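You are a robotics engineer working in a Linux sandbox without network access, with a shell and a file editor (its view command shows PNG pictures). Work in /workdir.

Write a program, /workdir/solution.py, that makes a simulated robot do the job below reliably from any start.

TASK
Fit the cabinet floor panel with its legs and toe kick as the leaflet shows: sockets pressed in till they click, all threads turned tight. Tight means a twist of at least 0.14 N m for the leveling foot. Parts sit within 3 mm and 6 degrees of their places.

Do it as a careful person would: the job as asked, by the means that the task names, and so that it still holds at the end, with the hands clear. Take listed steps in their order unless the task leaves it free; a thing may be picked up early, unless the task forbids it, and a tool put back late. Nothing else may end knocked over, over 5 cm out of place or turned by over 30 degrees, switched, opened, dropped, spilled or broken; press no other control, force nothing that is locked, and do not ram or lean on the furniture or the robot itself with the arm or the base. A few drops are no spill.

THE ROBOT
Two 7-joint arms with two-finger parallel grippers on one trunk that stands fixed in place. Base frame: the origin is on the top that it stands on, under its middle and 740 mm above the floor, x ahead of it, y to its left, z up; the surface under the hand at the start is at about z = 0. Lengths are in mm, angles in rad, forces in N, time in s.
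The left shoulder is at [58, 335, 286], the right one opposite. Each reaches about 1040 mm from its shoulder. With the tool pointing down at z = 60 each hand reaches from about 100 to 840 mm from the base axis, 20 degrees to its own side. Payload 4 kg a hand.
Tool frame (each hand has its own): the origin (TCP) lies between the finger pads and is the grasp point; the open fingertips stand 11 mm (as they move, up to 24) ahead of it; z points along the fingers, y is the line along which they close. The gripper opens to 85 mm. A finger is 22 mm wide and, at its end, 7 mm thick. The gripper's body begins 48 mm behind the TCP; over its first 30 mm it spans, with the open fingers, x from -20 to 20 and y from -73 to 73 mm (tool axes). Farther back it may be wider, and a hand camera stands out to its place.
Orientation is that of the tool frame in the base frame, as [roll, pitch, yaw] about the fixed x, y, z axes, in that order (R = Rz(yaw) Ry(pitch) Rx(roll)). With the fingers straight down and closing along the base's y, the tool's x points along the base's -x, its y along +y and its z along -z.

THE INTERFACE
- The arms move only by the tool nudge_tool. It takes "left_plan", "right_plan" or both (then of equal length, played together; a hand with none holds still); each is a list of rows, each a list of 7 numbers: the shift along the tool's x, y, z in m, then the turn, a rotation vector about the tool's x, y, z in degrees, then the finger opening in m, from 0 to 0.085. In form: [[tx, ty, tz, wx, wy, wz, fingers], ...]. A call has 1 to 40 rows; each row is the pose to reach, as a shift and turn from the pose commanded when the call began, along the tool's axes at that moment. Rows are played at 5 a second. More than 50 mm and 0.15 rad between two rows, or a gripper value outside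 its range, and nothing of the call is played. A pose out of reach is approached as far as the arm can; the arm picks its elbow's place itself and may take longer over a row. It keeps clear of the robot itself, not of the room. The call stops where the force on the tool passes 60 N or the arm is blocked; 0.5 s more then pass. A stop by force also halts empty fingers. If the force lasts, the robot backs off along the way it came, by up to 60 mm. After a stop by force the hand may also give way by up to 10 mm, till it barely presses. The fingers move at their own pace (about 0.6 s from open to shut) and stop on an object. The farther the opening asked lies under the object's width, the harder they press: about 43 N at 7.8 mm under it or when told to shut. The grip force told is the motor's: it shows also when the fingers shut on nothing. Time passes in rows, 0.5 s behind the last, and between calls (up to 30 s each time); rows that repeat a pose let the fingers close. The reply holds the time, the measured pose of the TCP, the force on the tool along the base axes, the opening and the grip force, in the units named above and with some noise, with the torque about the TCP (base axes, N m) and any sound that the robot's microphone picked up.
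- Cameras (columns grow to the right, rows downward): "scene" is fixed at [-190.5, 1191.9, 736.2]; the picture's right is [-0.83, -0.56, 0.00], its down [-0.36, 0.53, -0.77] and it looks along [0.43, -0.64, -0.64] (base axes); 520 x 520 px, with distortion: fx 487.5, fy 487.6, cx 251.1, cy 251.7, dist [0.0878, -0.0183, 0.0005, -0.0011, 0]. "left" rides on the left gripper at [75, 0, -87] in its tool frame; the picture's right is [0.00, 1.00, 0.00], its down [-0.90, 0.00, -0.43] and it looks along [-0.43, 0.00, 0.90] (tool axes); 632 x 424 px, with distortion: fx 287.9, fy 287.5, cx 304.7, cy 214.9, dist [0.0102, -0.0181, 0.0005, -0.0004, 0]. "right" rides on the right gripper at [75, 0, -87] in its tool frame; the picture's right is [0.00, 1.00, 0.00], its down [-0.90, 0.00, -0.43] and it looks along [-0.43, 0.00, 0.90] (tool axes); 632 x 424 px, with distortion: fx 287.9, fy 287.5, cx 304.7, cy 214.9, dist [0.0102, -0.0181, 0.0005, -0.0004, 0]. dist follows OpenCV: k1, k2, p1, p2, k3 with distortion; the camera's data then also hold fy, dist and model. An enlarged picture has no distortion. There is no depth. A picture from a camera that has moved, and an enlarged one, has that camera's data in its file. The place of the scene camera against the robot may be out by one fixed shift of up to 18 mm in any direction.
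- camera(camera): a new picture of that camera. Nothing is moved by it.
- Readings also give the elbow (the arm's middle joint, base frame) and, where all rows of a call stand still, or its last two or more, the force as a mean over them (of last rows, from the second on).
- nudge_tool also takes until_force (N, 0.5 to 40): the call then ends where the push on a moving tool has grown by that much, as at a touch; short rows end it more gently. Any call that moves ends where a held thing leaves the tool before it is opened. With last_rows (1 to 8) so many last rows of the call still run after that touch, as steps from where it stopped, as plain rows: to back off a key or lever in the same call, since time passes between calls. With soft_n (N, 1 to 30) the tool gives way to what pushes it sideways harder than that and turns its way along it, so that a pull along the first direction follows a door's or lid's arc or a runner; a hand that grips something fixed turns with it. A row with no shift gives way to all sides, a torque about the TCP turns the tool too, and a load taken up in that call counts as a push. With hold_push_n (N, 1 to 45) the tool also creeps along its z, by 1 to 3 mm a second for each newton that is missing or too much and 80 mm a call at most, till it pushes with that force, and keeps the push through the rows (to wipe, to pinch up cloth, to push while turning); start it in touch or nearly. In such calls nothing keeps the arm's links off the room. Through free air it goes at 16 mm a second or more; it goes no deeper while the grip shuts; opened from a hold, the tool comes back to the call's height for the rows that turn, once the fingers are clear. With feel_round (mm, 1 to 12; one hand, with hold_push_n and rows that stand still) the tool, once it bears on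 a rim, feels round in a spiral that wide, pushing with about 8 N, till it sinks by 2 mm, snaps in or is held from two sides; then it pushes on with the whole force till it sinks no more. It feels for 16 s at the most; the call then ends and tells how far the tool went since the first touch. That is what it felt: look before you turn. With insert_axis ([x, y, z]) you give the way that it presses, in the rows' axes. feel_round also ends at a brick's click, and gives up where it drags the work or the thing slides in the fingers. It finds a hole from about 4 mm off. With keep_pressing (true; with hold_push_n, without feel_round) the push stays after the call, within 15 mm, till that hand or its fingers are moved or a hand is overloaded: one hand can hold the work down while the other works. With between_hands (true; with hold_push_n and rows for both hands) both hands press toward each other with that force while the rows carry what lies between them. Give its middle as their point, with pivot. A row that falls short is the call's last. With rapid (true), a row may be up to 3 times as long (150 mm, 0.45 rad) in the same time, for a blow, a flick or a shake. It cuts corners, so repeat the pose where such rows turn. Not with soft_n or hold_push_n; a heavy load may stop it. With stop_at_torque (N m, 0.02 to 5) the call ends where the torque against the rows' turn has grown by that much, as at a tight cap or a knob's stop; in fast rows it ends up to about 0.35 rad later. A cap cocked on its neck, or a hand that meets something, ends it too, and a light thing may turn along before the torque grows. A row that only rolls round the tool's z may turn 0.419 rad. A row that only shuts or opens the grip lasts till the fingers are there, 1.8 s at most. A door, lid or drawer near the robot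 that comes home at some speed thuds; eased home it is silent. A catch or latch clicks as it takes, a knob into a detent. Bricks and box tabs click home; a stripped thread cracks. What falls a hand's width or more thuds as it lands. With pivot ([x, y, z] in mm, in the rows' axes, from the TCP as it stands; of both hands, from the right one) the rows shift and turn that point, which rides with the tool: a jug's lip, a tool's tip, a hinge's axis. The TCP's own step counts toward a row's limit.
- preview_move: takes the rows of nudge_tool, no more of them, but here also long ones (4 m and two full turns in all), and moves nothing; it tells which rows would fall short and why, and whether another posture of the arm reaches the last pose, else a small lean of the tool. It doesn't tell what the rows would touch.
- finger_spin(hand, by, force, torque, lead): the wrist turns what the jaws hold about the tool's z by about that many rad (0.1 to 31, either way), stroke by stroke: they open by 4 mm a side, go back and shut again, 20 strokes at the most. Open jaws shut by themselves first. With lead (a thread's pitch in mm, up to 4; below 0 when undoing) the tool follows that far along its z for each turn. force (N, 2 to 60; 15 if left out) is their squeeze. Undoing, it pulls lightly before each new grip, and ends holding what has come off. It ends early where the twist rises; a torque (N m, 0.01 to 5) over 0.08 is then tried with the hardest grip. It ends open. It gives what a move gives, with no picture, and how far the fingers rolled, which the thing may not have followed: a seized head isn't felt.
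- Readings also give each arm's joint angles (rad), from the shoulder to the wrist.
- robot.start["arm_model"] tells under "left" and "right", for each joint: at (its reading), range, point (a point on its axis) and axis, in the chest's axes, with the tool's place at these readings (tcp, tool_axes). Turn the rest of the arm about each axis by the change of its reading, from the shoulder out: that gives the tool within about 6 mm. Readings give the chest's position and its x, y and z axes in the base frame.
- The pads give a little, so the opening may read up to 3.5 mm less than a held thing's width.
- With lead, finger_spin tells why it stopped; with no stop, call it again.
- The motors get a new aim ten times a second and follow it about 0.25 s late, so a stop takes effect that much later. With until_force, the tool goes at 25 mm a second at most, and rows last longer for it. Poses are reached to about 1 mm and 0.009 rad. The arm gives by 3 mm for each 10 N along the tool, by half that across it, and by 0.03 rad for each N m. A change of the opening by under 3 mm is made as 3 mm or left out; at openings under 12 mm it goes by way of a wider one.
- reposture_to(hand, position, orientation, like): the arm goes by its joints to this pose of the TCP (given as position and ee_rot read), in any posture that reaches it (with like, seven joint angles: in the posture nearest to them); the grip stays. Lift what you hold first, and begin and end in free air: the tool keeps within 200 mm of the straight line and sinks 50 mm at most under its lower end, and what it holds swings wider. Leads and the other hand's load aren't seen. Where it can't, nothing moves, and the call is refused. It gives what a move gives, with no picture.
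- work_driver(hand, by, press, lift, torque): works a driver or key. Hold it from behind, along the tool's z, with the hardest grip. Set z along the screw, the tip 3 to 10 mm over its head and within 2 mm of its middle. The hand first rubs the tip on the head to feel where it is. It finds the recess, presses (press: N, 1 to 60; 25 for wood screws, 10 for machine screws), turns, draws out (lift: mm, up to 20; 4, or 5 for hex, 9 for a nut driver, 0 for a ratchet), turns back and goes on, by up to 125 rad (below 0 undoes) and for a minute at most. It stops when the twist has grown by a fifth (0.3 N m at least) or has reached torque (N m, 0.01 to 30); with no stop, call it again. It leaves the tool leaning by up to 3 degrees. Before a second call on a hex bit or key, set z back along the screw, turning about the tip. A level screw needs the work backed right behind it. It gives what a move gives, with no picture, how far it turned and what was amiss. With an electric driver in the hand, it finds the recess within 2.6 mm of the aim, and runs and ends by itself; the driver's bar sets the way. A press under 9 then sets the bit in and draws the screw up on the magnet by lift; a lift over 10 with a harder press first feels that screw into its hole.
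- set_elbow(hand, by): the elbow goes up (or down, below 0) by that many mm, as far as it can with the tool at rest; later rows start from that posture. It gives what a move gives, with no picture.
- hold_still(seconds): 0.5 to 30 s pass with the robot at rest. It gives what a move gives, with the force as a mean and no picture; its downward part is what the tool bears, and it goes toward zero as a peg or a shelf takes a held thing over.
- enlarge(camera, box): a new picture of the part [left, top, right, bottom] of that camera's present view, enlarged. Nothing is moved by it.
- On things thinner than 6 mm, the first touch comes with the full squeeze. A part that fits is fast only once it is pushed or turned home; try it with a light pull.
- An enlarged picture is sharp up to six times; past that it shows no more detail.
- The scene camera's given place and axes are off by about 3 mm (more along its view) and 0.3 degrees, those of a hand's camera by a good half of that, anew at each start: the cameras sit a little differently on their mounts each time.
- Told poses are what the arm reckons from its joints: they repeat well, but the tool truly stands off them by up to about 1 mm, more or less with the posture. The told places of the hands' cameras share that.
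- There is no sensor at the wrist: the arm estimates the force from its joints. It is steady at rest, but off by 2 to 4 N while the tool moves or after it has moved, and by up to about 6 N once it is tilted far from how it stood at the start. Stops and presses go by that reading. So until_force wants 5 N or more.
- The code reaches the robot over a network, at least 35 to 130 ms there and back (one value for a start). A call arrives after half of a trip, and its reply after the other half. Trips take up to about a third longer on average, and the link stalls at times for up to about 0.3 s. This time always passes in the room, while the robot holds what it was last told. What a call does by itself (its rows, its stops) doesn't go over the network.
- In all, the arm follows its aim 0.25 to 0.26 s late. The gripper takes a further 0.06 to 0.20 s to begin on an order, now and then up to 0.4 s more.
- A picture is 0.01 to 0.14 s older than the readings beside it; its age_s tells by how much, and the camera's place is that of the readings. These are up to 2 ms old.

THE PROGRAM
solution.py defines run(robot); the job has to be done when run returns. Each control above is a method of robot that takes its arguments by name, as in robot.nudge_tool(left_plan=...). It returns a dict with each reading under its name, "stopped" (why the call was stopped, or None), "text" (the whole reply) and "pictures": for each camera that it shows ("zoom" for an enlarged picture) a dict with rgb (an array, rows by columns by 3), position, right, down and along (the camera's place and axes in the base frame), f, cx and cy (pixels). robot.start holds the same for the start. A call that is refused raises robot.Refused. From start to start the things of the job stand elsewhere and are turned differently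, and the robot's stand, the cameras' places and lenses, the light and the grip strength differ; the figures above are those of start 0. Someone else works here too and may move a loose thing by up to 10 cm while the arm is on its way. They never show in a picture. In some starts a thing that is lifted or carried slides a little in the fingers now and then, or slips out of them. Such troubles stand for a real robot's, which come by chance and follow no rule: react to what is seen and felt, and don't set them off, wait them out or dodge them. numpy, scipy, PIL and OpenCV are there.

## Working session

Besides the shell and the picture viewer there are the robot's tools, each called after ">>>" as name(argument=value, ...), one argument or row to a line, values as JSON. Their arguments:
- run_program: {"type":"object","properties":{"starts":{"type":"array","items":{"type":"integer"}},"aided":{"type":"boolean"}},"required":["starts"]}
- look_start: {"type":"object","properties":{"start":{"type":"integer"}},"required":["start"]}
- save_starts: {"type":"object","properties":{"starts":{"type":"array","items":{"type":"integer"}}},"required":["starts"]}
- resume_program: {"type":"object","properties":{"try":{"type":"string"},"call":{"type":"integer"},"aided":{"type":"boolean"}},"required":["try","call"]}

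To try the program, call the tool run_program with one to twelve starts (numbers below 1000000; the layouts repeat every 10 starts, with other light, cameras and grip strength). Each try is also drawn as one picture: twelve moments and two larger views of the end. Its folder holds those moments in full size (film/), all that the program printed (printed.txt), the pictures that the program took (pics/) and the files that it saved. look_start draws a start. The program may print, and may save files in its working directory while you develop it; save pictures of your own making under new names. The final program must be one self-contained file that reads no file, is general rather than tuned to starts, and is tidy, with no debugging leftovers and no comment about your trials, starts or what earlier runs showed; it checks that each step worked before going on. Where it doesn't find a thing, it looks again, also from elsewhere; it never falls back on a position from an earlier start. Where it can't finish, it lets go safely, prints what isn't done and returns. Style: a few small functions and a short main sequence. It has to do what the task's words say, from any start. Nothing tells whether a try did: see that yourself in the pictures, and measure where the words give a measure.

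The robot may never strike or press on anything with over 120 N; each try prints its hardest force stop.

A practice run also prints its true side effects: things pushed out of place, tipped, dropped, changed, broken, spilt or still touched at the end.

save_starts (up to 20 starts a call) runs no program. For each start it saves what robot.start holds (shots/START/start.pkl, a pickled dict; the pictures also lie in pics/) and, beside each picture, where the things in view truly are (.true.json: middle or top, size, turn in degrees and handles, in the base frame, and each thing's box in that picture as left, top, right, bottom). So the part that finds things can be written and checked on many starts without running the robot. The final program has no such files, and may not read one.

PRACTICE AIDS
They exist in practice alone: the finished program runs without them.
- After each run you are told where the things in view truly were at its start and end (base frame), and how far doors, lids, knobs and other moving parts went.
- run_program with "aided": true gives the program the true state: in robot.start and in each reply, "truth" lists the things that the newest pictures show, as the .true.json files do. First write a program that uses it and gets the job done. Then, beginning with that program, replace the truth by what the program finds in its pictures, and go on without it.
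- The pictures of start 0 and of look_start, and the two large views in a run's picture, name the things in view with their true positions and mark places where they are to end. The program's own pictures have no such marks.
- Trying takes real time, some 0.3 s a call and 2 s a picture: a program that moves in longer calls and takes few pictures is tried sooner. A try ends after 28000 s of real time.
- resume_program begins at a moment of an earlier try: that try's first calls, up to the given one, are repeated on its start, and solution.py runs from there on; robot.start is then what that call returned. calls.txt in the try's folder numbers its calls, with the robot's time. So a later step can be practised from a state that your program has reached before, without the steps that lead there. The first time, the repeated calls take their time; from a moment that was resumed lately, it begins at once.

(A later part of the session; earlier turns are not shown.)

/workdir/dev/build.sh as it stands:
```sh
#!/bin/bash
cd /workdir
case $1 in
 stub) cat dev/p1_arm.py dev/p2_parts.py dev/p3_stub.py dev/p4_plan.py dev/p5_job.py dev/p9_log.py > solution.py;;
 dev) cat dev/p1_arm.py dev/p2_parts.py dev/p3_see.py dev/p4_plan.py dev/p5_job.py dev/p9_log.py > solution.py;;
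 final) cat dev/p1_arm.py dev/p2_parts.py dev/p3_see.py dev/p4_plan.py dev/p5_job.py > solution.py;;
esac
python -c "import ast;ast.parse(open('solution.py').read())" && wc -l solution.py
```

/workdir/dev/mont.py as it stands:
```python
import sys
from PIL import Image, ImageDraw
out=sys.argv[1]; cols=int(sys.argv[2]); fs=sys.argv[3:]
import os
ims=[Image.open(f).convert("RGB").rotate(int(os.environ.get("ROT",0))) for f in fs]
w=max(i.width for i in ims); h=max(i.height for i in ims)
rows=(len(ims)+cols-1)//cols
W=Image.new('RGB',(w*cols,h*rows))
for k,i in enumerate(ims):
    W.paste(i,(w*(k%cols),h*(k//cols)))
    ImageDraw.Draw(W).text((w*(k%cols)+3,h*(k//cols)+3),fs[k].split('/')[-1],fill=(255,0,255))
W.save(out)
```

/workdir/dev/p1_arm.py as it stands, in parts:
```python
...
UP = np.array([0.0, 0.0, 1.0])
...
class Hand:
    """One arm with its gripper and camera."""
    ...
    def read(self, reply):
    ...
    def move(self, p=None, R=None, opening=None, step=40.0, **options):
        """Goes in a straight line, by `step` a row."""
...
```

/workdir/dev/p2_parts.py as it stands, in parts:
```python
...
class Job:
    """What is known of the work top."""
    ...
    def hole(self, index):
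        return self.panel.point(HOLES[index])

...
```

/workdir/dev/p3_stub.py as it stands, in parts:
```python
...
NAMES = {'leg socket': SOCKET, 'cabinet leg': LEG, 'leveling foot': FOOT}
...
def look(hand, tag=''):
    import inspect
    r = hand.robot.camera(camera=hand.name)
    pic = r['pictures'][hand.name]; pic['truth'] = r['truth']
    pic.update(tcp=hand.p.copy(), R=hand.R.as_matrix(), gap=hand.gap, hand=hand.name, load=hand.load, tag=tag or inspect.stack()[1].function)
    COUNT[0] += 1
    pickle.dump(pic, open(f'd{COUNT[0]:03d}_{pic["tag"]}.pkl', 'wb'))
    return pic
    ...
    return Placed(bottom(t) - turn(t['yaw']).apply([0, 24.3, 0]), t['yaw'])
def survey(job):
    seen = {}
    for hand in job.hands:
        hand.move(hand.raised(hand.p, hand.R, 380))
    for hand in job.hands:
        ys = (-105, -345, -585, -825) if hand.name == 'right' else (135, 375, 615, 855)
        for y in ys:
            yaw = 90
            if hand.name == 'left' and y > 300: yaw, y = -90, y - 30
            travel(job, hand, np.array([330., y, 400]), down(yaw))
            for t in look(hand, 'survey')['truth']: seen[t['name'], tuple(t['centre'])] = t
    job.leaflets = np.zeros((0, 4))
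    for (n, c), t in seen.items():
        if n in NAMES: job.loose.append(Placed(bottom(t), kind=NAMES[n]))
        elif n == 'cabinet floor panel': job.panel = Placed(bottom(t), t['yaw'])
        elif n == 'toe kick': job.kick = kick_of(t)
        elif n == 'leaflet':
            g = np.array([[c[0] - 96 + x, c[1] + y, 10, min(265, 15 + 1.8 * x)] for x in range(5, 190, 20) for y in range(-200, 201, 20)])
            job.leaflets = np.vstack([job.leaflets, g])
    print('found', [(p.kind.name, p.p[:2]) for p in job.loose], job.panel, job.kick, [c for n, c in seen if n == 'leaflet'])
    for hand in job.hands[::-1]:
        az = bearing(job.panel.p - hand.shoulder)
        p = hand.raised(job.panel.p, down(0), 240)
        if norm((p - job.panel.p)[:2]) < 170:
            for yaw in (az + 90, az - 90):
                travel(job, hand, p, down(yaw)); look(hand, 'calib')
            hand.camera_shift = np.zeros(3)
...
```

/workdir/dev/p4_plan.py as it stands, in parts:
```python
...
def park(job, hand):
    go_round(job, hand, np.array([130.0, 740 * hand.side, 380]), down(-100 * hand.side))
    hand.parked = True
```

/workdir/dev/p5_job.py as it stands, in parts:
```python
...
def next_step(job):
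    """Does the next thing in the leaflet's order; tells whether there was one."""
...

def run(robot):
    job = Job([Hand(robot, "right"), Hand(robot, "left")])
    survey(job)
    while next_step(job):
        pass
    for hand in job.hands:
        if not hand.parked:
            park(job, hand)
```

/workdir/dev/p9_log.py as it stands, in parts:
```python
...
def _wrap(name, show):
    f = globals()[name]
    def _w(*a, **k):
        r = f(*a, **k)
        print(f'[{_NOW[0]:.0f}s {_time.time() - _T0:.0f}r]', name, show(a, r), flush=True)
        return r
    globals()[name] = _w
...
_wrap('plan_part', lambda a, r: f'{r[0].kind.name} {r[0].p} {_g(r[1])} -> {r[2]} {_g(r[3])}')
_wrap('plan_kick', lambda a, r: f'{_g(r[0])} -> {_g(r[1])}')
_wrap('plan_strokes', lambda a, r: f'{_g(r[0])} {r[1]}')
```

```bash
cd /workdir; cut -c1-210 runs/020_start3/moves.txt; ls runs/020_start3
```

```text
    0.0 r __init__<run<<module><_run_code          p[ 408.3 -211.6  345.3] F[0. 0. 0.] gap 85.2 0.0 q[-0.6  0.4 -1.3  1.6  0.3  1.5  2.4] ez 682 []
    0.0 l __init__<run<<module><_run_code          p[410.2 208.7 279.6] F[0. 0. 0.] gap 85.2 0.2 q[-0.1  0.2 -0.6  1.7  0.1  1.2  2.7] ez 697 []
    0.8 r move<survey<run                          p[ 408.5 -211.8  379.8] F[ 1.9 -0.1 -0.2] gap 85.2 0.0 q[-0.6  0.3 -1.3  1.5  0.3  1.6  2.5] ez 684 []
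    1.9 l move<survey<run                          p[410.3 208.8 380.3] F[-0.3 -0.9 -0.5] gap 85.2 0.0 q[-0.1  0.2 -0.6  1.5  0.1  1.5  2.7] ez 701 []
   10.5 l jump<go_round<park<travel                p[129.3 740.  379.8] F[ 0.1 -0.9 -0.6] gap 85.2 0.0 q[-1.4  0.2 -0.   1.3  0.   1.6  0. ] ez 694 []
   24.8 r jump<go_round<travel<survey              p[ 329.9 -104.6  399.7] F[ 2.2  0.5 -1.7] gap 85.2 0.1 q[ 0.6  0.1 -0.1  1.5  0.   1.6 -2.3] ez 705 []
   27.8 r jump<go_round<travel<survey              p[ 330.2 -345.5  400.2] F[-0.1 -0.1  0.2] gap 85.2 0.1 q[ 0.  -0.1  0.1  1.7  0.   1.6 -1.5] ez 704 []
   30.7 r jump<go_round<travel<survey              p[ 329.7 -585.6  399.4] F[1.8 0.1 0.3] gap 85.2 0.0 q[-0.8  0.1  0.   1.4 -0.   1.6 -0.8] ez 703 []
   33.6 r jump<go_round<travel<survey              p[ 329.9 -825.7  399.1] F[-0.4  0.9 -0.3] gap 85.2 0.2 q[-1.1  0.7  0.1  0.6 -0.   1.9 -0.5] ez 612 []
   36.4 r jump<go_round<park<travel                p[ 129.4 -739.7  379.7] F[ 1.   0.4 -2.1] gap 85.2 0.0 q[-1.4  0.2  0.   1.3 -0.   1.6  0. ] ez 694 []
   42.2 l jump<go_round<travel<survey              p[329.9 134.7 399.9] F[-0.2 -0.4  0.1] gap 85.2 0.1 q[ 0.4  0.1 -0.2  1.5  0.   1.6  0.9] ez 706 []
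   50.1 l jump<go_round<travel<survey              p[330.1 345.2 400.2] F[ 0.1 -1.3 -0.5] gap 85.2 0.1 q[ 0.  -0.1  0.1  1.7  0.   1.6 -1.5] ez 704 []
   52.9 l jump<go_round<travel<survey              p[329.7 585.3 400. ] F[ 0.4 -0.4 -0.8] gap 85.2 0.0 q[-0.7  0.1  0.   1.4 -0.   1.6 -0.8] ez 703 []
   55.9 l jump<go_round<travel<survey              p[329.2 825.2 399.2] F[ 1.1 -0.5  1.3] gap 85.2 0.1 q[-1.1  0.7  0.   0.6 -0.   1.9 -0.5] ez 613 []
   62.6 l jump<go_round<travel<survey              p[363.5 -22.1 240.2] F[-0.2 -1.4  0. ] gap 85.2 0.1 q[0.9 0.4 0.  1.5 0.  1.2 1.6] ez 669 []
   72.5 l jump<go_round<travel<survey              p[364.  -21.6 239.7] F[-0.9 -1.4 -0.2] gap 85.2 0.1 q[ 0.9  0.4  0.   1.5 -0.   1.2 -1.6] ez 669 []
   79.1 l jump<go_round<park<travel                p[129.6 739.8 379.8] F[ 0.9 -2.  -0.2] gap 85.2 0.0 q[-1.4  0.2  0.   1.3 -0.   1.6  0. ] ez 694 []
   85.3 r jump<go_round<travel<survey              p[363.9 -21.9 240. ] F[ 2.6 -1.2  0. ] gap 85.2 0.0 q[ 0.8  0.4 -0.   1.6  0.   1.1 -1.6] ez 680 []
   95.2 r jump<go_round<travel<survey              p[364.4 -22.1 239.6] F[0.5 0.3 0.7] gap 85.2 0.0 q[ 0.8  0.4 -0.   1.6  0.   1.1  1.6] ez 680 []
  102.4 r jump<go_round<park<travel                p[ 130.1 -740.   380.2] F[-0.3  0.7  1.5] gap 85.2 0.0 q[-1.4  0.2  0.   1.3  0.   1.6  0. ] ez 694 []
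  106.9 l jump<go_round<travel<grip                p[387.4 311.7 202.9] F[ 0.3 -0.8 -0.2] gap 85.2 0.1 q[ 0.1  0.2 -0.   2.   0.   0.9 -0.1] ez 700 []
  108.0 l move<grip<pick                           p[387.4 311.7 202.9] F[ 0.3 -0.8 -0.2] gap 64.5 0.0 q[ 0.1  0.2 -0.   2.   0.   0.9 -0.1] ez 700 []
  109.7 l move<grip<pick                           p[385.8 312.3  93. ] F[-0.7 -1.1  0.7] gap 64.5 0.1 q[ 0.   0.4 -0.   2.2  0.   0.5 -0.1] ez 673 []
  112.5 l move<feel_down<grip                      p[387.  312.2  42.7] F[-1.1 -0.8  0.6] gap 64.5 0.0 q[ 0.   0.5 -0.   2.2 -0.   0.4 -0. ] ez 646 []
  113.9 l move<grip<pick                           p[387.  312.2  42.9] F[-0.6 -1.2  0.1] gap 38.8 41.0 q[ 0.   0.5 -0.   2.2  0.   0.4 -0. ] ez 647 []
  115.1 l move<carry<pick                          p[387.5 312.3 113.4] F[-0.3 -0.7 -0.6] gap 38.8 41.7 q[ 0.   0.4 -0.   2.2  0.   0.6 -0. ] ez 680 []
  116.4 l move<go_round<travel                     p[387.4 311.7 199.9] F[ 0.  -0.4 -0.2] gap 38.8 41.5 q[ 0.   0.2 -0.   2.   0.   0.9 -0. ] ez 699 []
  119.0 l jump<go_round<travel<insert              p[289.5  92.2 199.7] F[ 0.   0.  -1.6] gap 38.8 42.2 q[ 0.8  0.2 -0.   2.   0.   0.9  0.2] ez 699 []
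  119.9 l move<go_round<travel                     p[290.4  92.2 171. ] F[-0.6 -1.2 -0.3] gap 38.8 41.7 q[ 0.8  0.2 -0.   2.1  0.   0.8  0.2] ez 694 []
  121.2 l move<insert<next_step                    p[296.3  81.8 106.8] F[ 0.4 -0.1  0.6] gap 38.8 41.9 q[ 0.8  0.4 -0.   2.1  0.   0.6  0.2] ez 674 []
  122.1 l move<insert<next_step                    p[296.4  82.2  73.8] F[ 0.5 -0.8  0.2] gap 38.8 41.7 q[ 0.8  0.5 -0.   2.2  0.   0.5  0.2] ez 659 []
  124.0 l move<feel_down<insert                    p[295.9  82.   52.1] F[1.7 0.4 0.6] gap 38.8 42.1 q[ 0.8  0.5 -0.   2.2  0.   0.4  0.2] ez 648 ['stopped in row 6 (left hand): the force on the tool changed by
  126.6 l press<click_home<insert                  p[296.1  81.2  47.4] F[-8.8  5.5 45.5] gap 38.8 42.0 q[ 0.8  0.5 -0.   2.2  0.   0.4  0.2] ez 645 ['heard: snap']
  127.3 l move<let_go<insert                       p[296.1  81.2  47.5] F[-3.7 -0.2  7.4] gap 38.8 42.0 q[ 0.8  0.5 -0.   2.2  0.   0.4  0.2] ez 646 []
  128.7 l move<let_go<insert                       p[296.   81.2  47.4] F[-0.4 -1.  -0.1] gap 52.4 0.0 q[ 0.8  0.5 -0.   2.2  0.   0.4  0.2] ez 646 []
  129.8 l move<let_go<insert                       p[296.   81.1 105.1] F[ 0.3 -0.8  0.3] gap 52.4 0.0 q[ 0.8  0.4 -0.1  2.1  0.   0.6  0.2] ez 673 []
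  131.2 l move<go_round<travel                     p[296.5  81.5 200.6] F[ 0.1 -0.1 -0.2] gap 52.4 0.1 q[ 0.7  0.2 -0.1  2.   0.   0.9  0.2] ez 697 []
  133.8 l jump<go_round<travel<grip                p[571.5 312.  202.9] F[ 0.  -1.   0.1] gap 52.4 0.0 q[ 0.   0.6  0.   1.4 -0.   1.1 -0. ] ez 642 []
  135.0 l move<grip<pick                           p[571.7 312.3 203.4] F[ 0.1 -1.2 -0.2] gap 64.5 0.1 q[ 0.   0.6  0.   1.4 -0.   1.1 -0. ] ez 642 []
  136.6 l move<grip<pick                           p[572.1 311.8  92.7] F[-0.3 -0.2 -0.5] gap 64.5 0.1 q[ 0.   0.7  0.   1.6 -0.   0.9 -0. ] ez 606 []
calls.txt
d001_survey.pkl
d002_survey.pkl
d003_survey.pkl
d004_survey.pkl
d005_survey.pkl
d006_survey.pkl
d007_survey.pkl
d008_survey.pkl
d009_calib.pkl
d010_calib.pkl
d011_calib.pkl
d012_calib.pkl
d013_grip.pkl
d014_grip.pkl
d015_insert.pkl
d016_grip.pkl
d017_grip.pkl
film
film.png
moves.txt
pics
printed.txt
solution.py
```

```bash
cd /workdir && python dev/mont.py m.png 4 runs/020_start3/pics/0[0-9][1-9]_*.png runs/020_start3/pics/0[1-9]0_*.png 2>&1 | tail -1; ls runs/020_start3/pics/*.png | wc -l; python dev/mont.py m.png 4 $(ls runs/020_start3/pics/*.png | grep -v /000_)
```

```text
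20
```

View /workdir/m.png

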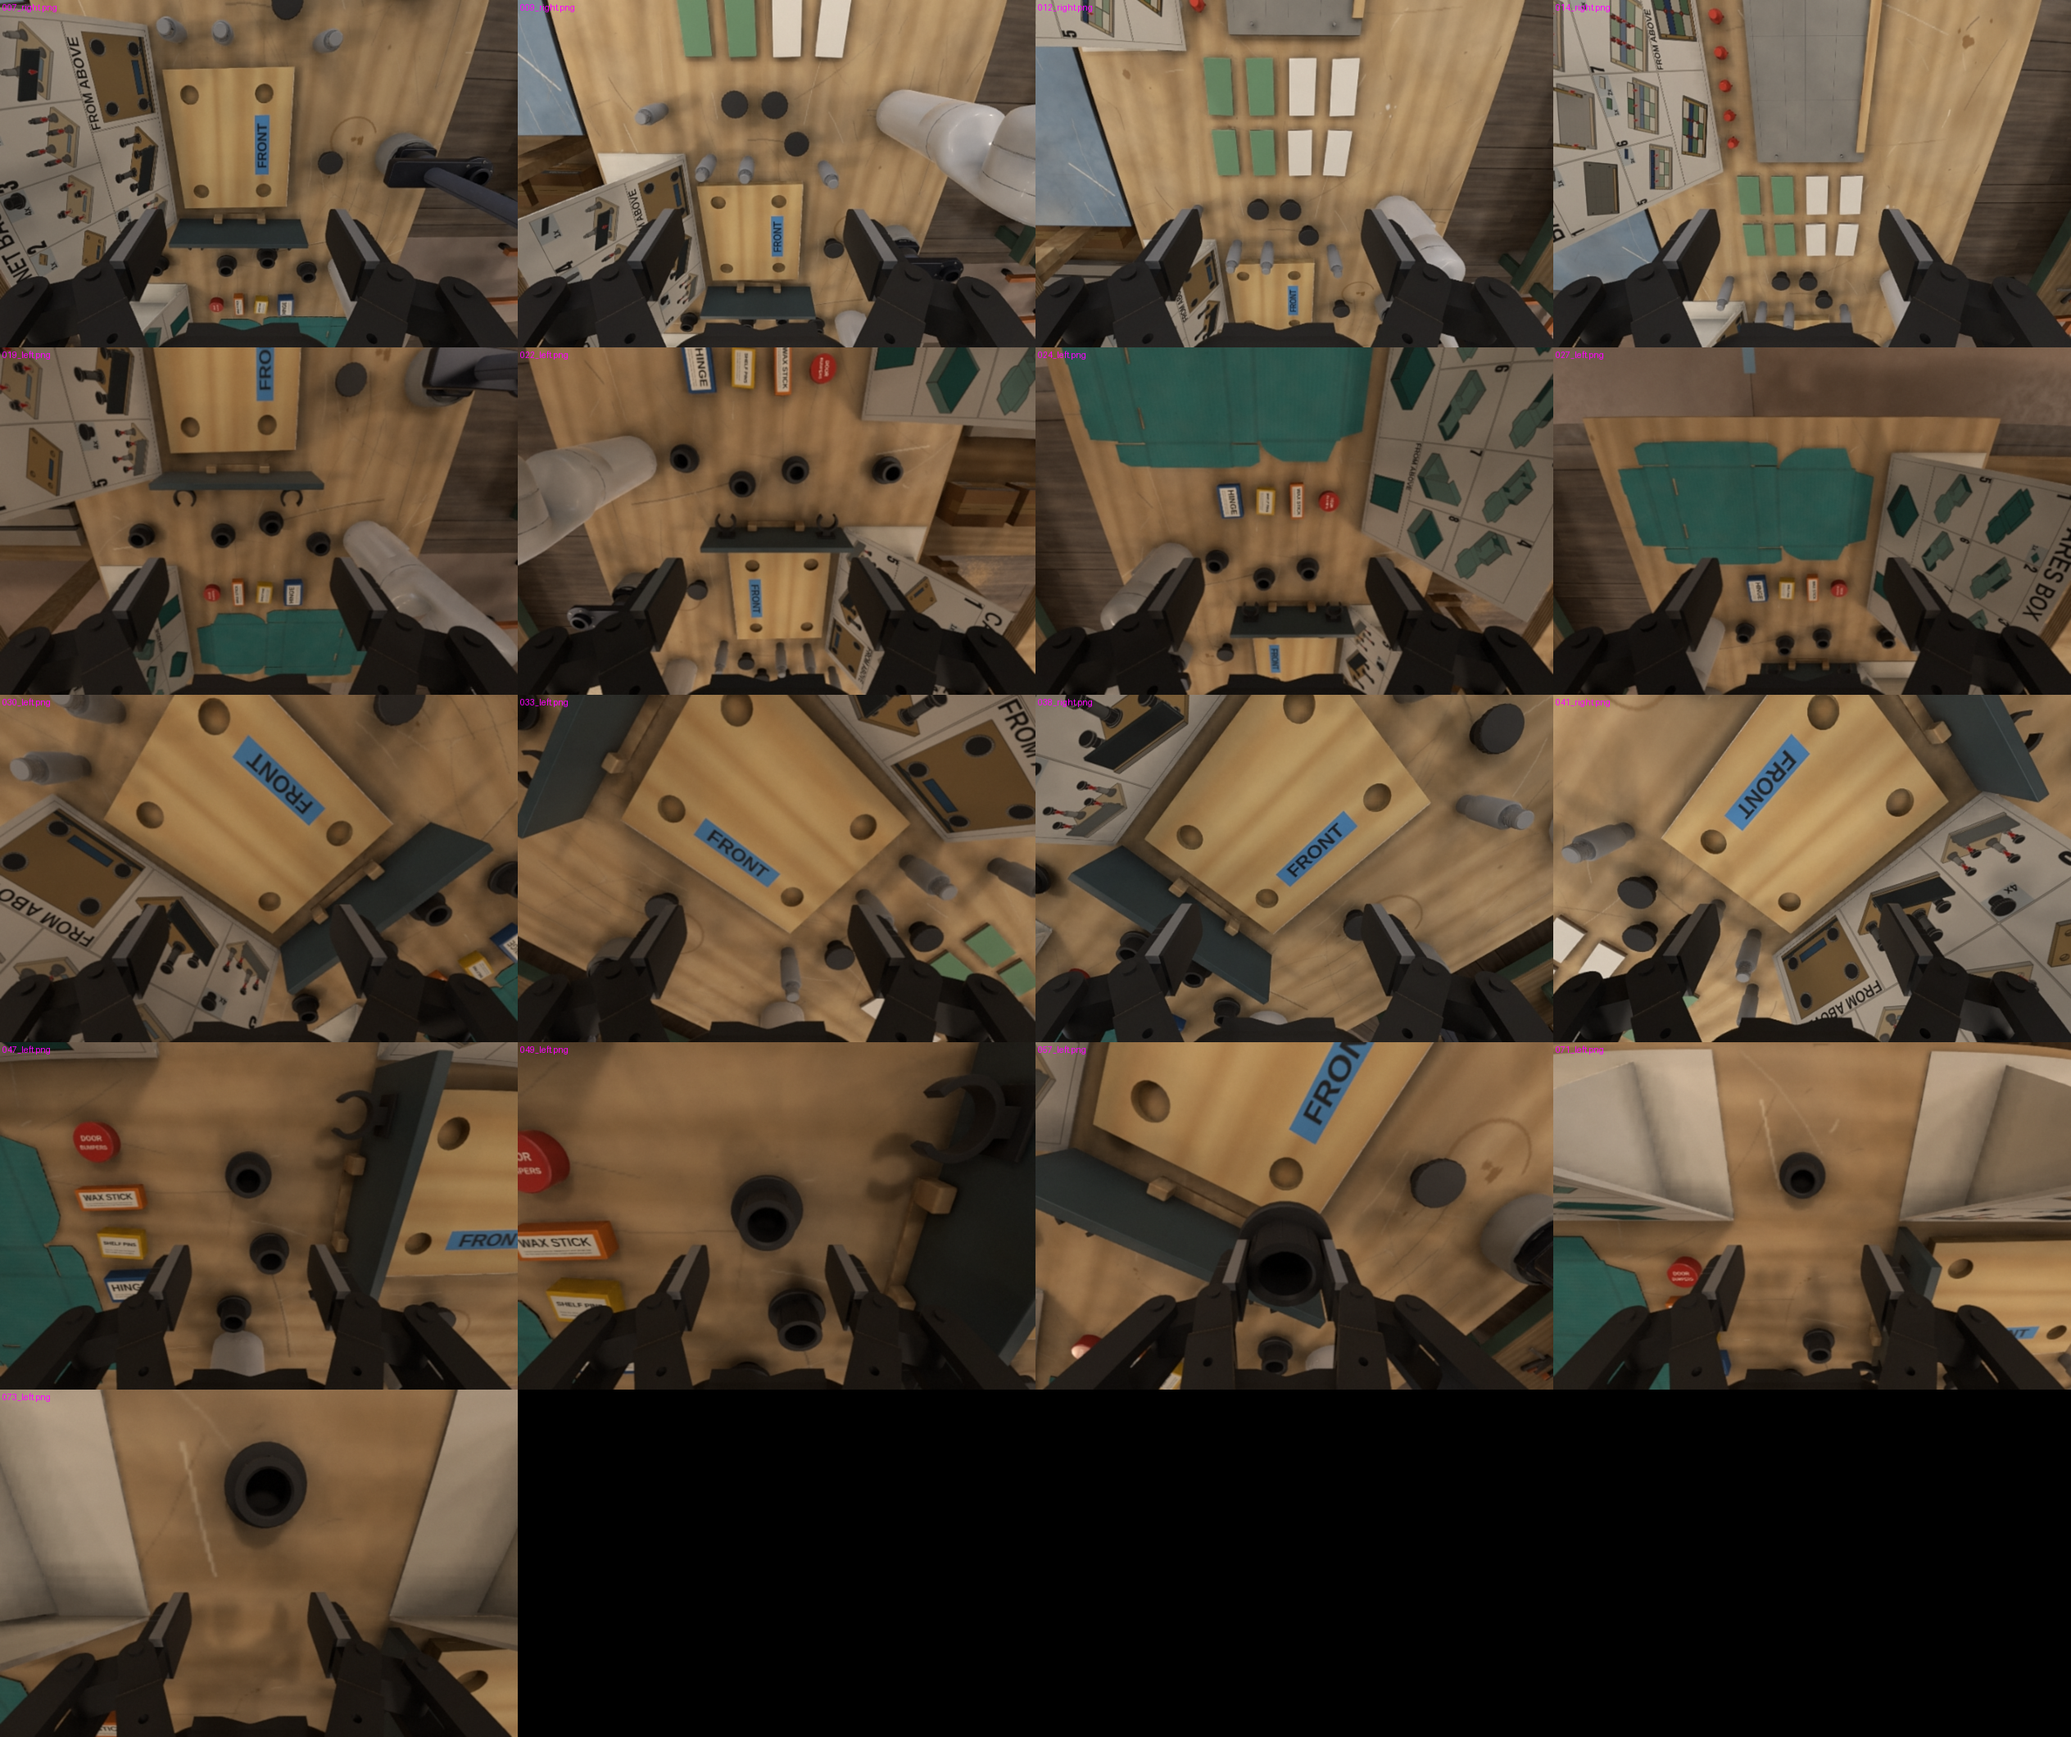

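```bash
cd /workdir && python - <<'E'
def sub(f,a,b):
    s=open(f).read(); assert a in s,(f,a); open(f,'w').write(s.replace(a,b))
s=open('dev/p5_job.py').read()
s=s[:s.index('def run(robot):')]+'''def run(robot):
    job = Job([Hand(robot, "right"), Hand(robot, "left")])
    survey(job)
    for _ in range(8):
        try:
            while next_step(job):
                pass
            break
        except Retry as trouble:
            print("RETRY", trouble)
            if not stub_recover(job, str(trouble)):
                break
    for hand in job.hands:
        if not hand.parked:
            park(job, hand)
'''
open('dev/p5_job.py','w').write(s)
sub('dev/p3_stub.py','''        elif n == 'leaflet':
            g = np.array([[c[0] - 96 + x, c[1] + y, 10, min(265, 15 + 1.8 * x)] for x in range(5, 190, 20) for y in range(-200, 201, 20)])
            job.leaflets = np.vstack([job.leaflets, g])
''','''    py = job.panel.p[1]
    c0 = (554, 520) if py > 450 else (604, 370) if py > 300 else (604, 170) if py > 130 else (593, 60) if py > 50 else (604, -30)
    for c in (c0, (c0[0], c0[1] + 650), (c0[0], c0[1] - 860)):
        g = np.array([[c[0] - 96 + x, c[1] + y, 10, min(265, 15 + 1.8 * x)] for x in range(5, 190, 20) for y in range(-200, 201, 20)])
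        job.leaflets = np.vstack([job.leaflets, g])
''')
sub('dev/p3_stub.py',"    for hand in job.hands[::-1]:\n        az","    for hand in job.hands[::-1] if first else []:\n        az")
sub('dev/p3_stub.py',"def survey(job):\n    seen = {}","def survey(job):\n    seen = {}; first = job.panel is None")
sub('dev/p3_stub.py',"    job.leaflets = np.zeros((0, 4))\n    for (n, c), t in seen.items():\n        if n in NAMES: job.loose","    job.leaflets = np.zeros((0, 4)); job.loose = []\n    for (n, c), t in seen.items():\n        if n in NAMES and t['tilt'] > 10: print('   LYING', t)\n        elif n in NAMES and t['foot_top_z'][0] > 5 and min(norm(job.hole(i)[:2] - c[:2]) for i in range(4)) < 8: pass\n        elif n in NAMES: job.loose")
open('dev/p3_stub.py','a').write('''
def stub_recover(job, why):
    hand = [h for h in job.hands if not h.parked][0]
    pic = look(hand, 'trouble')
    print('   at', hand.p, 'gap', hand.gap, [(t['name'], t['centre'], t['tilt']) for t in pic['truth'] if t['name'] in NAMES or t['name'] == 'toe kick'])
    if hand.load is not None:
        return False
    hand.move(opening=min(85, hand.opening + 20) if hand.opening < hand.gap - 3 else hand.opening)
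    hand.move(hand.p + 50 * UP)
    if 'moved' not in why:
        survey(job)
    return True
''')
sub('dev/p9_log.py',"_wrap('plan_kick'","""def _rel(hand, hole, job):
    r = hand.robot.camera(camera='scene')
    o = {t['name']: t for t in r.get('truth', []) if norm(np.array(t['centre'][:2]) - job.hole(hole)[:2]) < 15}
    if len(o) < 3: o.update({t['name']: t for t in hand.robot.camera(camera=hand.name).get('truth', []) if norm(np.array(t['centre'][:2]) - job.hole(hole)[:2]) < 15})
    f, l = o.get('leveling foot'), o.get('cabinet leg')
    return f and l and ((f['yaw'] - l['yaw']) % 360, f['foot_top_z'], f['tilt'], l['tilt'])
_tighten = tighten
def tighten(job, hole):
    hand = [h for h in job.hands if not h.parked][0]
    aided = 'truth' in hand.robot.start
    a = aided and _rel(hand, hole, job)
    _tighten(job, hole)
    hand = [h for h in job.hands if not h.parked][0]
    if aided: print('   thread', a, '->', _rel(hand, hole, job))
_wrap('plan_kick'""")
E
dev/build.sh stub
```

```text
700 solution.py
```

>>> run_program(
  starts=[20,23,28],
  aided=true,
)

```text
start 20: the program ran to its end; ended at 987 s after 474 calls; force stops 0; side effects: none; picture: runs/021_start20/film.png
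truly, at the start (base frame, mm): cabinet floor panel middle [256.0, 536.0, 10.0], turned -88.0 degrees; cabinet leg middle [394.0, 165.0, 47.0], turned -41.0 degrees; cabinet leg middle [424.0, 575.0, 47.0], turned 86.0 degrees; cabinet leg middle [340.0, 286.0, 47.0], turned -98.0 degrees; cabinet leg middle [254.0, 306.0, 47.0], turned 91.0 degrees; toe kick middle [300.0, 749.0, 52.0], turned 0.0 degrees; leg socket middle [40.0, 790.0, 21.0], turned -139.0 degrees; leveling foot middle [52.0, 605.0, 16.0], turned 13.0 degrees; leg socket middle [229.0, 904.0, 21.0], turned 117.0 degrees; leveling foot middle [426.0, 247.0, 16.0], turned -131.0 degrees; leg socket middle [328.0, 919.0, 21.0], turned -34.0 degrees; leveling foot middle [218.0, 210.0, 16.0], turned 117.0 degrees; leg socket middle [543.0, 790.0, 21.0], turned -108.0 degrees; leveling foot middle [531.0, 202.0, 16.0], turned -32.0 degrees; wall tile middle [405.0, 67.0, 5.0], turned -89.0 degrees; leaflet middle [554.0, 520.0, 133.0], turned -90.0 degrees
truly, at the end (base frame, mm): cabinet floor panel middle [256.0, 536.0, 10.0], turned -88.0 degrees; cabinet leg middle [336.0, 434.0, 72.0], turned 47.0 degrees; cabinet leg middle [329.0, 643.0, 72.0], turned 105.0 degrees; cabinet leg middle [187.0, 639.0, 72.0], turned 33.0 degrees; cabinet leg middle [194.0, 429.0, 72.0], turned -57.0 degrees; toe kick middle [177.0, 533.0, 65.0], turned -88.0 degrees; leg socket middle [336.0, 434.0, 29.0], turned 147.0 degrees; leveling foot middle [329.0, 643.0, 115.0], turned 47.0 degrees; leg socket middle [329.0, 644.0, 29.0], turned 102.0 degrees; leveling foot middle [336.0, 434.0, 115.0], turned 2.0 degrees; leg socket middle [187.0, 639.0, 29.0], turned -152.0 degrees; leveling foot middle [194.0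, 429.0, 115.0], turned -31.0 degrees; leg socket middle [194.0, 429.0, 29.0], turned 147.0 degrees; leveling foot middle [187.0, 639.0, 115.0], turned 25.0 degrees
, [329.0, 644.0, 29.0], 0), ('leveling foot', [426.0, 247.0, 16.0], 0), ('leg socket', [383.0, 897.0, 21.0], 0), ('leveling foot', [218.0, 210.0, 16.0], 0), ('leg socket', [543.0, 790.0, 21.0], 0), ('leveling foot', [531.0, 202.0, 16.0], 0)]
[142s 115r] plan_part socket [380. 898.   0.] left yaw -120 lean 0 cost 5.2 -> 0 left yaw 120 lean 0 cost 5.4
   !! part moved leg socket [380. 898.   0.] [383. 897.   0.] 0
   held socket off [-0.1 -0.1 -0.1] tilt 1 gap 38.7
[169s 141r] plan_part socket [543. 790.   0.] left yaw -45 lean -24 cost 23.9 -> 1 left yaw -150 lean -24 cost 9.6
   held socket off [-0.1 -0.8 -0.7] tilt 0 gap 38.7
[209s 176r] plan_part leg [394. 165.   0.] left yaw 150 lean 0 cost 0.0 -> 3 left yaw -165 lean 0 cost 0.0
   held leg off [ 0.  -0.  -1.4] tilt 0 gap 31.2
[231s 198r] plan_part leg [340. 286.   0.] left yaw 165 lean 0 cost 0.0 -> 0 left yaw -105 lean 0 cost 0.0
   held leg off [0.9 0.2 0.3] tilt 0 gap 31.7
[255s 221r] plan_part leg [424. 575.   0.] left yaw -15 lean 0 cost 6.2 -> 2 left yaw -135 lean 0 cost 0.0
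   held leg off [-0.2 -0.1 -0.2] tilt 0 gap 31.2
[285s 249r] plan_part leg [254. 306.   0.] left yaw -180 lean -16 cost 6.4 -> 1 left yaw -150 lean -16 cost 6.4
   held leg off [ 0.3 -0.5 -0.9] tilt 0 gap 32.0
[306s 268r] plan_kick left yaw 0 lean -8 cost 11.4 -> left yaw -88 lean -8 cost 3.3
[337s 297r] plan_part foot [ 52. 605.   0.] left yaw -30 lean 0 cost 1.0 -> 2 left yaw -135 lean 0 cost 0.0
   held foot off [-0.2 -0.4  0.2] tilt 1 gap 49.9
[360s 319r] plan_strokes left yaw 309 lean 0 cost 1.9 160
   thread (301.0, [113.0, 145.0], 0, 0) -> (302.0, [99.0, 131.0], 0, 0)
[494s 474r] plan_part foot [426. 247.   0.] left yaw 105 lean 0 cost 1.2 -> 3 left yaw -165 lean 0 cost 0.0
   held foot off [-0.2  0.2  0.5] tilt 1 gap 48.8
[521s 496r] plan_strokes left yaw 281 lean 0 cost 1.9 160
   thread (315.0, [113.0, 145.0], 0, 0) -> (315.0, [99.0, 131.0], 0, 0)
[655s 652r] plan_part foot [531. 202.   0.] left yaw 165 lean 0 cost 0.0 -> 0 left yaw -180 lean 0 cost 2.1
   held foot off [ 0.1 -0.  -0.5] tilt 0 gap 49.6
[684s 675r] plan_strokes left yaw 328 lean 0 cost 1.9 160
   thread (352.0, [113.0, 145.0], 0, 0) -> (352.0, [99.0, 131.0], 0, 0)
[821s 810r] plan_part foot [218. 210.   0.] left yaw 150 lean -16 cost 6.4 -> 1 left yaw -180 lean -16 cost 7.1
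   held foot off [ 0.8  0.4 -0.8] tilt 0 gap 48.8
[844s 829r] plan_strokes left yaw 271 lean -8 cost 8.5 110
   thread (25.0, [113.0, 145.0], 0, 0) -> (26.0, [99.0, 131.0], 0, 0)

start 23: the program ran to its end; ended at 1012 s after 463 calls; force stops 0; side effects: none; picture: runs/021_start23/film.png
truly, at the start (base frame, mm): cabinet floor panel middle [364.0, -22.0, 10.0], turned -89.0 degrees; cabinet leg middle [453.0, -227.0, 47.0], turned 119.0 degrees; cabinet leg middle [371.0, -223.0, 47.0], turned -89.0 degrees; cabinet leg middle [541.0, -335.0, 47.0], turned -61.0 degrees; cabinet leg middle [202.0, -213.0, 47.0], turned -81.0 degrees; toe kick middle [350.0, 199.0, 52.0], turned 0.0 degrees; leg socket middle [280.0, 283.0, 21.0], turned 103.0 degrees; leveling foot middle [156.0, 10.0, 16.0], turned -127.0 degrees; leg socket middle [387.0, 312.0, 21.0], turned -177.0 degrees; leveling foot middle [268.0, -271.0, 16.0], turned -94.0 degrees; leg socket middle [168.0, 335.0, 21.0], turned -147.0 degrees; leveling foot middle [314.0, -348.0, 16.0], turned 84.0 degrees; leg socket middle [572.0, 312.0, 21.0], turned -94.0 degrees; leveling foot middle [390.0, -349.0, 16.0], turned -103.0 degrees; leaflet middle [604.0, -30.0, 133.0], turned -90.0 degrees; wall tile middle [455.0, -483.0, 5.0], turned -89.0 degrees
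truly, at the end (base frame, mm): cabinet floor panel middle [364.0, -22.0, 10.0], turned -88.0 degrees; cabinet leg middle [302.0, -129.0, 72.0], turned 162.0 degrees; cabinet leg middle [296.0, 81.0, 72.0], turned -2.0 degrees; cabinet leg middle [444.0, -125.0, 72.0], turned 92.0 degrees; cabinet leg middle [438.0, 85.0, 72.0], turned 19.0 degrees; toe kick middle [285.0, -24.0, 65.0], turned -88.0 degrees; leg socket middle [437.0, 85.0, 29.0], turned 14.0 degrees; leveling foot middle [296.0, 81.0, 115.0], turned 34.0 degrees; leg socket middle [295.0, 81.0, 29.0], turned 124.0 degrees; leveling foot middle [438.0, 85.0, 115.0], turned 7.0 degrees; leg socket middle [443.0, -125.0, 29.0], turned -86.0 degrees; leveling foot middle [302.0, -129.0, 115.0], turned 157.0 degrees; leg socket middle [301.0, -129.0, 29.0], turned -124.0 degrees; leveling foot middle [444.0, -125.0, 115.0], turned 65.0 degrees; teal box middle [140.0, 700.0, 2.0], turned -90.0 degrees; teal box back wall middle [252.0, 700.0, 2.0], turned to -0.0 degrees (shut 90.0, open 0.0)
truly, parts that move: teal box right side turns from 90 (shut) to 0 (open) degrees: 0 at the start, 0 to 0 on the way, 0 at the end; teal box front wall turns from 90 (shut) to 0 (open) degrees: -0 at the start, -0 to -0 on the way, -0 at the end; teal box right lid wing turns from 90 (shut) to 0 (open) degrees: 0 at the start, 0 to 0 on the way, 0 at the end; teal box lid turns from 90 (shut) to 0 (open) degrees: 0 at the start, 0 to 0 on the way, 0 at the end; teal box left lid wing turns from 90 (shut) to 0 (open) degrees: 0 at the start, 0 to 0 on the way, 0 at the end; teal box back wall turns from 90 (shut) to 0 (open) degrees: -0 at the start, -0 to -0 on the way, -0 at the end
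left yaw -180 lean 0 cost 1.5 -> 0 left yaw 120 lean 0 cost 1.6
   held socket off [-0.4  0.3 -0.4] tilt 0 gap 38.7
[135s 96r] plan_part socket [572. 312.   0.] left yaw 150 lean 0 cost 0.5 -> 1 left yaw 120 lean 0 cost 0.0
   held socket off [-0.  -0.4 -0.9] tilt 0 gap 38.7
[164s 122r] plan_part socket [280. 283.   0.] left yaw -150 lean -8 cost 3.5 -> 2 left yaw 120 lean -8 cost 3.4
   held socket off [ 1.5 -0.3 -0.1] tilt 0 gap 38.0
[196s 154r] plan_part socket [168. 335.   0.] right yaw -180 lean -8 cost 13.1 -> 3 right yaw -120 lean -8 cost 5.9
   held socket off [ 0.6 -0.4  0.2] tilt 0 gap 38.7
[241s 195r] plan_part leg [ 371. -223.    0.] right yaw -165 lean 0 cost 0.0 -> 0 right yaw -120 lean 0 cost 0.0
   held leg off [ 0.7 -0.5 -0.2] tilt 0 gap 31.6
[262s 216r] plan_part leg [ 541. -335.    0.] right yaw -165 lean 0 cost 0.1 -> 3 right yaw -150 lean 0 cost 0.0
   held leg off [ 0.   0.  -1.2] tilt 0 gap 31.6
[284s 236r] plan_part leg [ 453. -227.    0.] right yaw -135 lean 0 cost 0.3 -> 1 right yaw -135 lean 0 cost 0.0
   held leg off [ 0.9 -0.1 -0.3] tilt 0 gap 31.6
[304s 255r] plan_part leg [ 202. -213.    0.] left yaw 105 lean 0 cost 3.8 -> 2 left yaw 150 lean 0 cost 1.5
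   held leg off [-0.   0.3  0.4] tilt 0 gap 31.6
[338s 282r] plan_kick left yaw 180 lean 0 cost 0.2 -> left yaw 92 lean 0 cost 0.2
[362s 309r] plan_part foot [156.  10.   0.] left yaw 60 lean 0 cost 1.5 -> 0 left yaw -180 lean 0 cost 1.3
   held foot off [ 0.5 -0.6 -0.8] tilt 0 gap 49.7
[386s 332r] plan_strokes left yaw 213 lean 0 cost 1.9 160
   thread (36.0, [113.0, 145.0], 0, 0) -> (37.0, [99.0, 131.0], 0, 0)
[517s 473r] plan_part foot [ 390. -349.    0.] right yaw -180 lean 0 cost 1.5 -> 3 right yaw -150 lean 0 cost 1.5
   held foot off [ 0.6  0.1 -0.8] tilt 0 gap 49.1
[545s 495r] plan_strokes right yaw 288 lean 0 cost 1.9 160
   thread (333.0, [113.0, 145.0], 0, 0) -> (333.0, [99.0, 131.0], 0, 0)
[681s 644r] plan_part foot [ 314. -348.    0.] right yaw 150 lean -8 cost 3.3 -> 1 right yaw -180 lean -8 cost 4.2
   held foot off [ 0.7 -0.4 -0.4] tilt 0 gap 50.1
[704s 663r] plan_strokes right yaw 300 lean 0 cost 1.9 160
   thread (355.0, [113.0, 145.0], 0, 0) -> (355.0, [99.0, 131.0], 0, 0)
[838s 795r] plan_part foot [ 268. -271.    0.] left yaw 105 lean 0 cost 6.0 -> 2 left yaw 150 lean 0 cost 1.5
   held foot off [-0.1 -0.2 -1.2] tilt 0 gap 49.7
[872s 819r] plan_strokes left yaw 227 lean 0 cost 1.9 160
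   thread (349.0, [113.0, 145.0], 0, 0) -> (348.0, [99.0, 131.0], 0, 0)

start 28: the program ran to its end; ended at 190 s after 87 calls; force stops 0; side effects: plinth socket0 is still touched; picture: runs/021_start28/film.png
truly, at the start (base frame, mm): cabinet floor panel middle [308.0, 377.0, 10.0], turned -93.0 degrees; cabinet leg middle [254.0, 163.0, 47.0], turned 150.0 degrees; cabinet leg middle [403.0, 17.0, 47.0], turned 15.0 degrees; cabinet leg middle [570.0, 117.0, 47.0], turned 17.0 degrees; cabinet leg middle [596.0, 47.0, 47.0], turned 26.0 degrees; toe kick middle [335.0, 584.0, 46.0], turned 180.0 degrees; leg socket middle [139.0, 682.0, 21.0], turned 5.0 degrees; leveling foot middle [499.0, 99.0, 16.0], turned 84.0 degrees; leg socket middle [229.0, 697.0, 21.0], turned 121.0 degrees; leveling foot middle [19.0, 174.0, 16.0], turned -71.0 degrees; leg socket middle [411.0, 779.0, 21.0], turned -121.0 degrees; leveling foot middle [190.0, 50.0, 16.0], turned -58.0 degrees; leg socket middle [548.0, 740.0, 21.0], turned -174.0 degrees; leveling foot middle [400.0, 156.0, 16.0], turned -136.0 degrees; wall tile middle [455.0, -83.0, 5.0], turned -89.0 degrees; wall tile middle [375.0, -83.0, 5.0], turned -88.0 degrees
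truly, at the end (base frame, mm): cabinet floor panel middle [402.0, 403.0, 30.0], turned -88.0 degrees; cabinet leg middle [254.0, 163.0, 47.0], turned 150.0 degrees; cabinet leg middle [403.0, 17.0, 47.0], turned 15.0 degrees; cabinet leg middle [570.0, 117.0, 47.0], turned 17.0 degrees; cabinet leg middle [596.0, 47.0, 47.0], turned 26.0 degrees; toe kick middle [335.0, 584.0, 46.0], turned 180.0 degrees; leg socket middle [340.0, 299.0, 64.0], turned -99.0 degrees; leg socket middle [474.0, 512.0, 35.0], turned 102.0 degrees; leveling foot middle [19.0, 174.0, 16.0], turned -71.0 degrees; leg socket middle [482.0, 304.0, 63.0], turned -175.0 degrees; leveling foot middle [190.0, 50.0, 16.0], turned -58.0 degrees; leg socket middle [548.0, 740.0, 21.0], turned -174.0 degrees; leaflet middle [629.0, 371.0, 133.0], turned -88.0 degrees; wall tile middle [295.0, -83.0, 5.0], turned -88.0 degrees; wall tile middle [375.0, -83.0, 5.0], turned -88.0 degrees; wall tile middle [215.0, -83.0, 5.0], turned -92.0 degrees
found [('leg', array([254., 163.])), ('leg', array([403.,  17.])), ('leg', array([570., 117.])), ('leg', array([596.,  47.])), ('socket', array([139., 682.])), ('foot', array([499.,  99.])), ('socket', array([229., 697.])), ('foot', array([ 19., 174.])), ('socket', array([411., 779.])), ('foot', array([190.,  50.])), ('socket', array([548., 740.])), ('foot', array([400., 156.]))] Placed(p=array([308., 377.,   0.]), yaw=-93.0, kind=None) Placed(p=array([335. , 608.3,   0. ]), yaw=180.0, kind=None) [(604.0, -490.0, 133.0), (604.0, 370.0, 133.0)]
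[96s 61r] plan_part socket [229. 697.   0.] left yaw -120 lean 0 cost 1.8 -> 2 left yaw -150 lean 0 cost 1.5
   held socket off [-0.3  0.4  0.6] tilt 0 gap 38.8
[134s 91r] plan_part socket [411. 779.   0.] left yaw -135 lean 0 cost 2.1 -> 3 left yaw 165 lean 0 cost 0.0
   held socket off [ 0.4  0.4 -0.6] tilt 0 gap 37.6
[162s 117r] plan_part socket [139. 682.   0.] left yaw -105 lean -16 cost 6.4 -> 1 left yaw 150 lean -16 cost 6.4
   held socket off [-0.8 -0.1 -0. ] tilt 1 gap 37.6
RETRY a socket did not click
   at [239.3 274.   52.4] gap 37.6 [('cabinet leg', [254.0, 163.0, 47.0], 0), ('cabinet leg', [403.0, 17.0, 47.0], 0), ('cabinet leg', [570.0, 117.0, 47.0], 0), ('cabinet leg', [596.0, 47.0, 47.0], 0), ('toe kick', [335.0, 584.0, 46.0], 0), ('leg socket', [237.0, 275.0, 29.0], 0), ('leveling foot', [499.0, 99.0, 16.0], 0), ('leg socket', [390.0, 478.0, 29.0], 0), ('leveling foot', [19.0, 174.0, 16.0], 0), ('leg socket', [379.0, 268.0, 29.0], 0), ('leveling foot', [190.0, 50.0, 16.0], 0), ('leg socket', [548.0, 740.0, 21.0], 0), ('leveling foot', [400.0, 156.0, 16.0], 0)]
```

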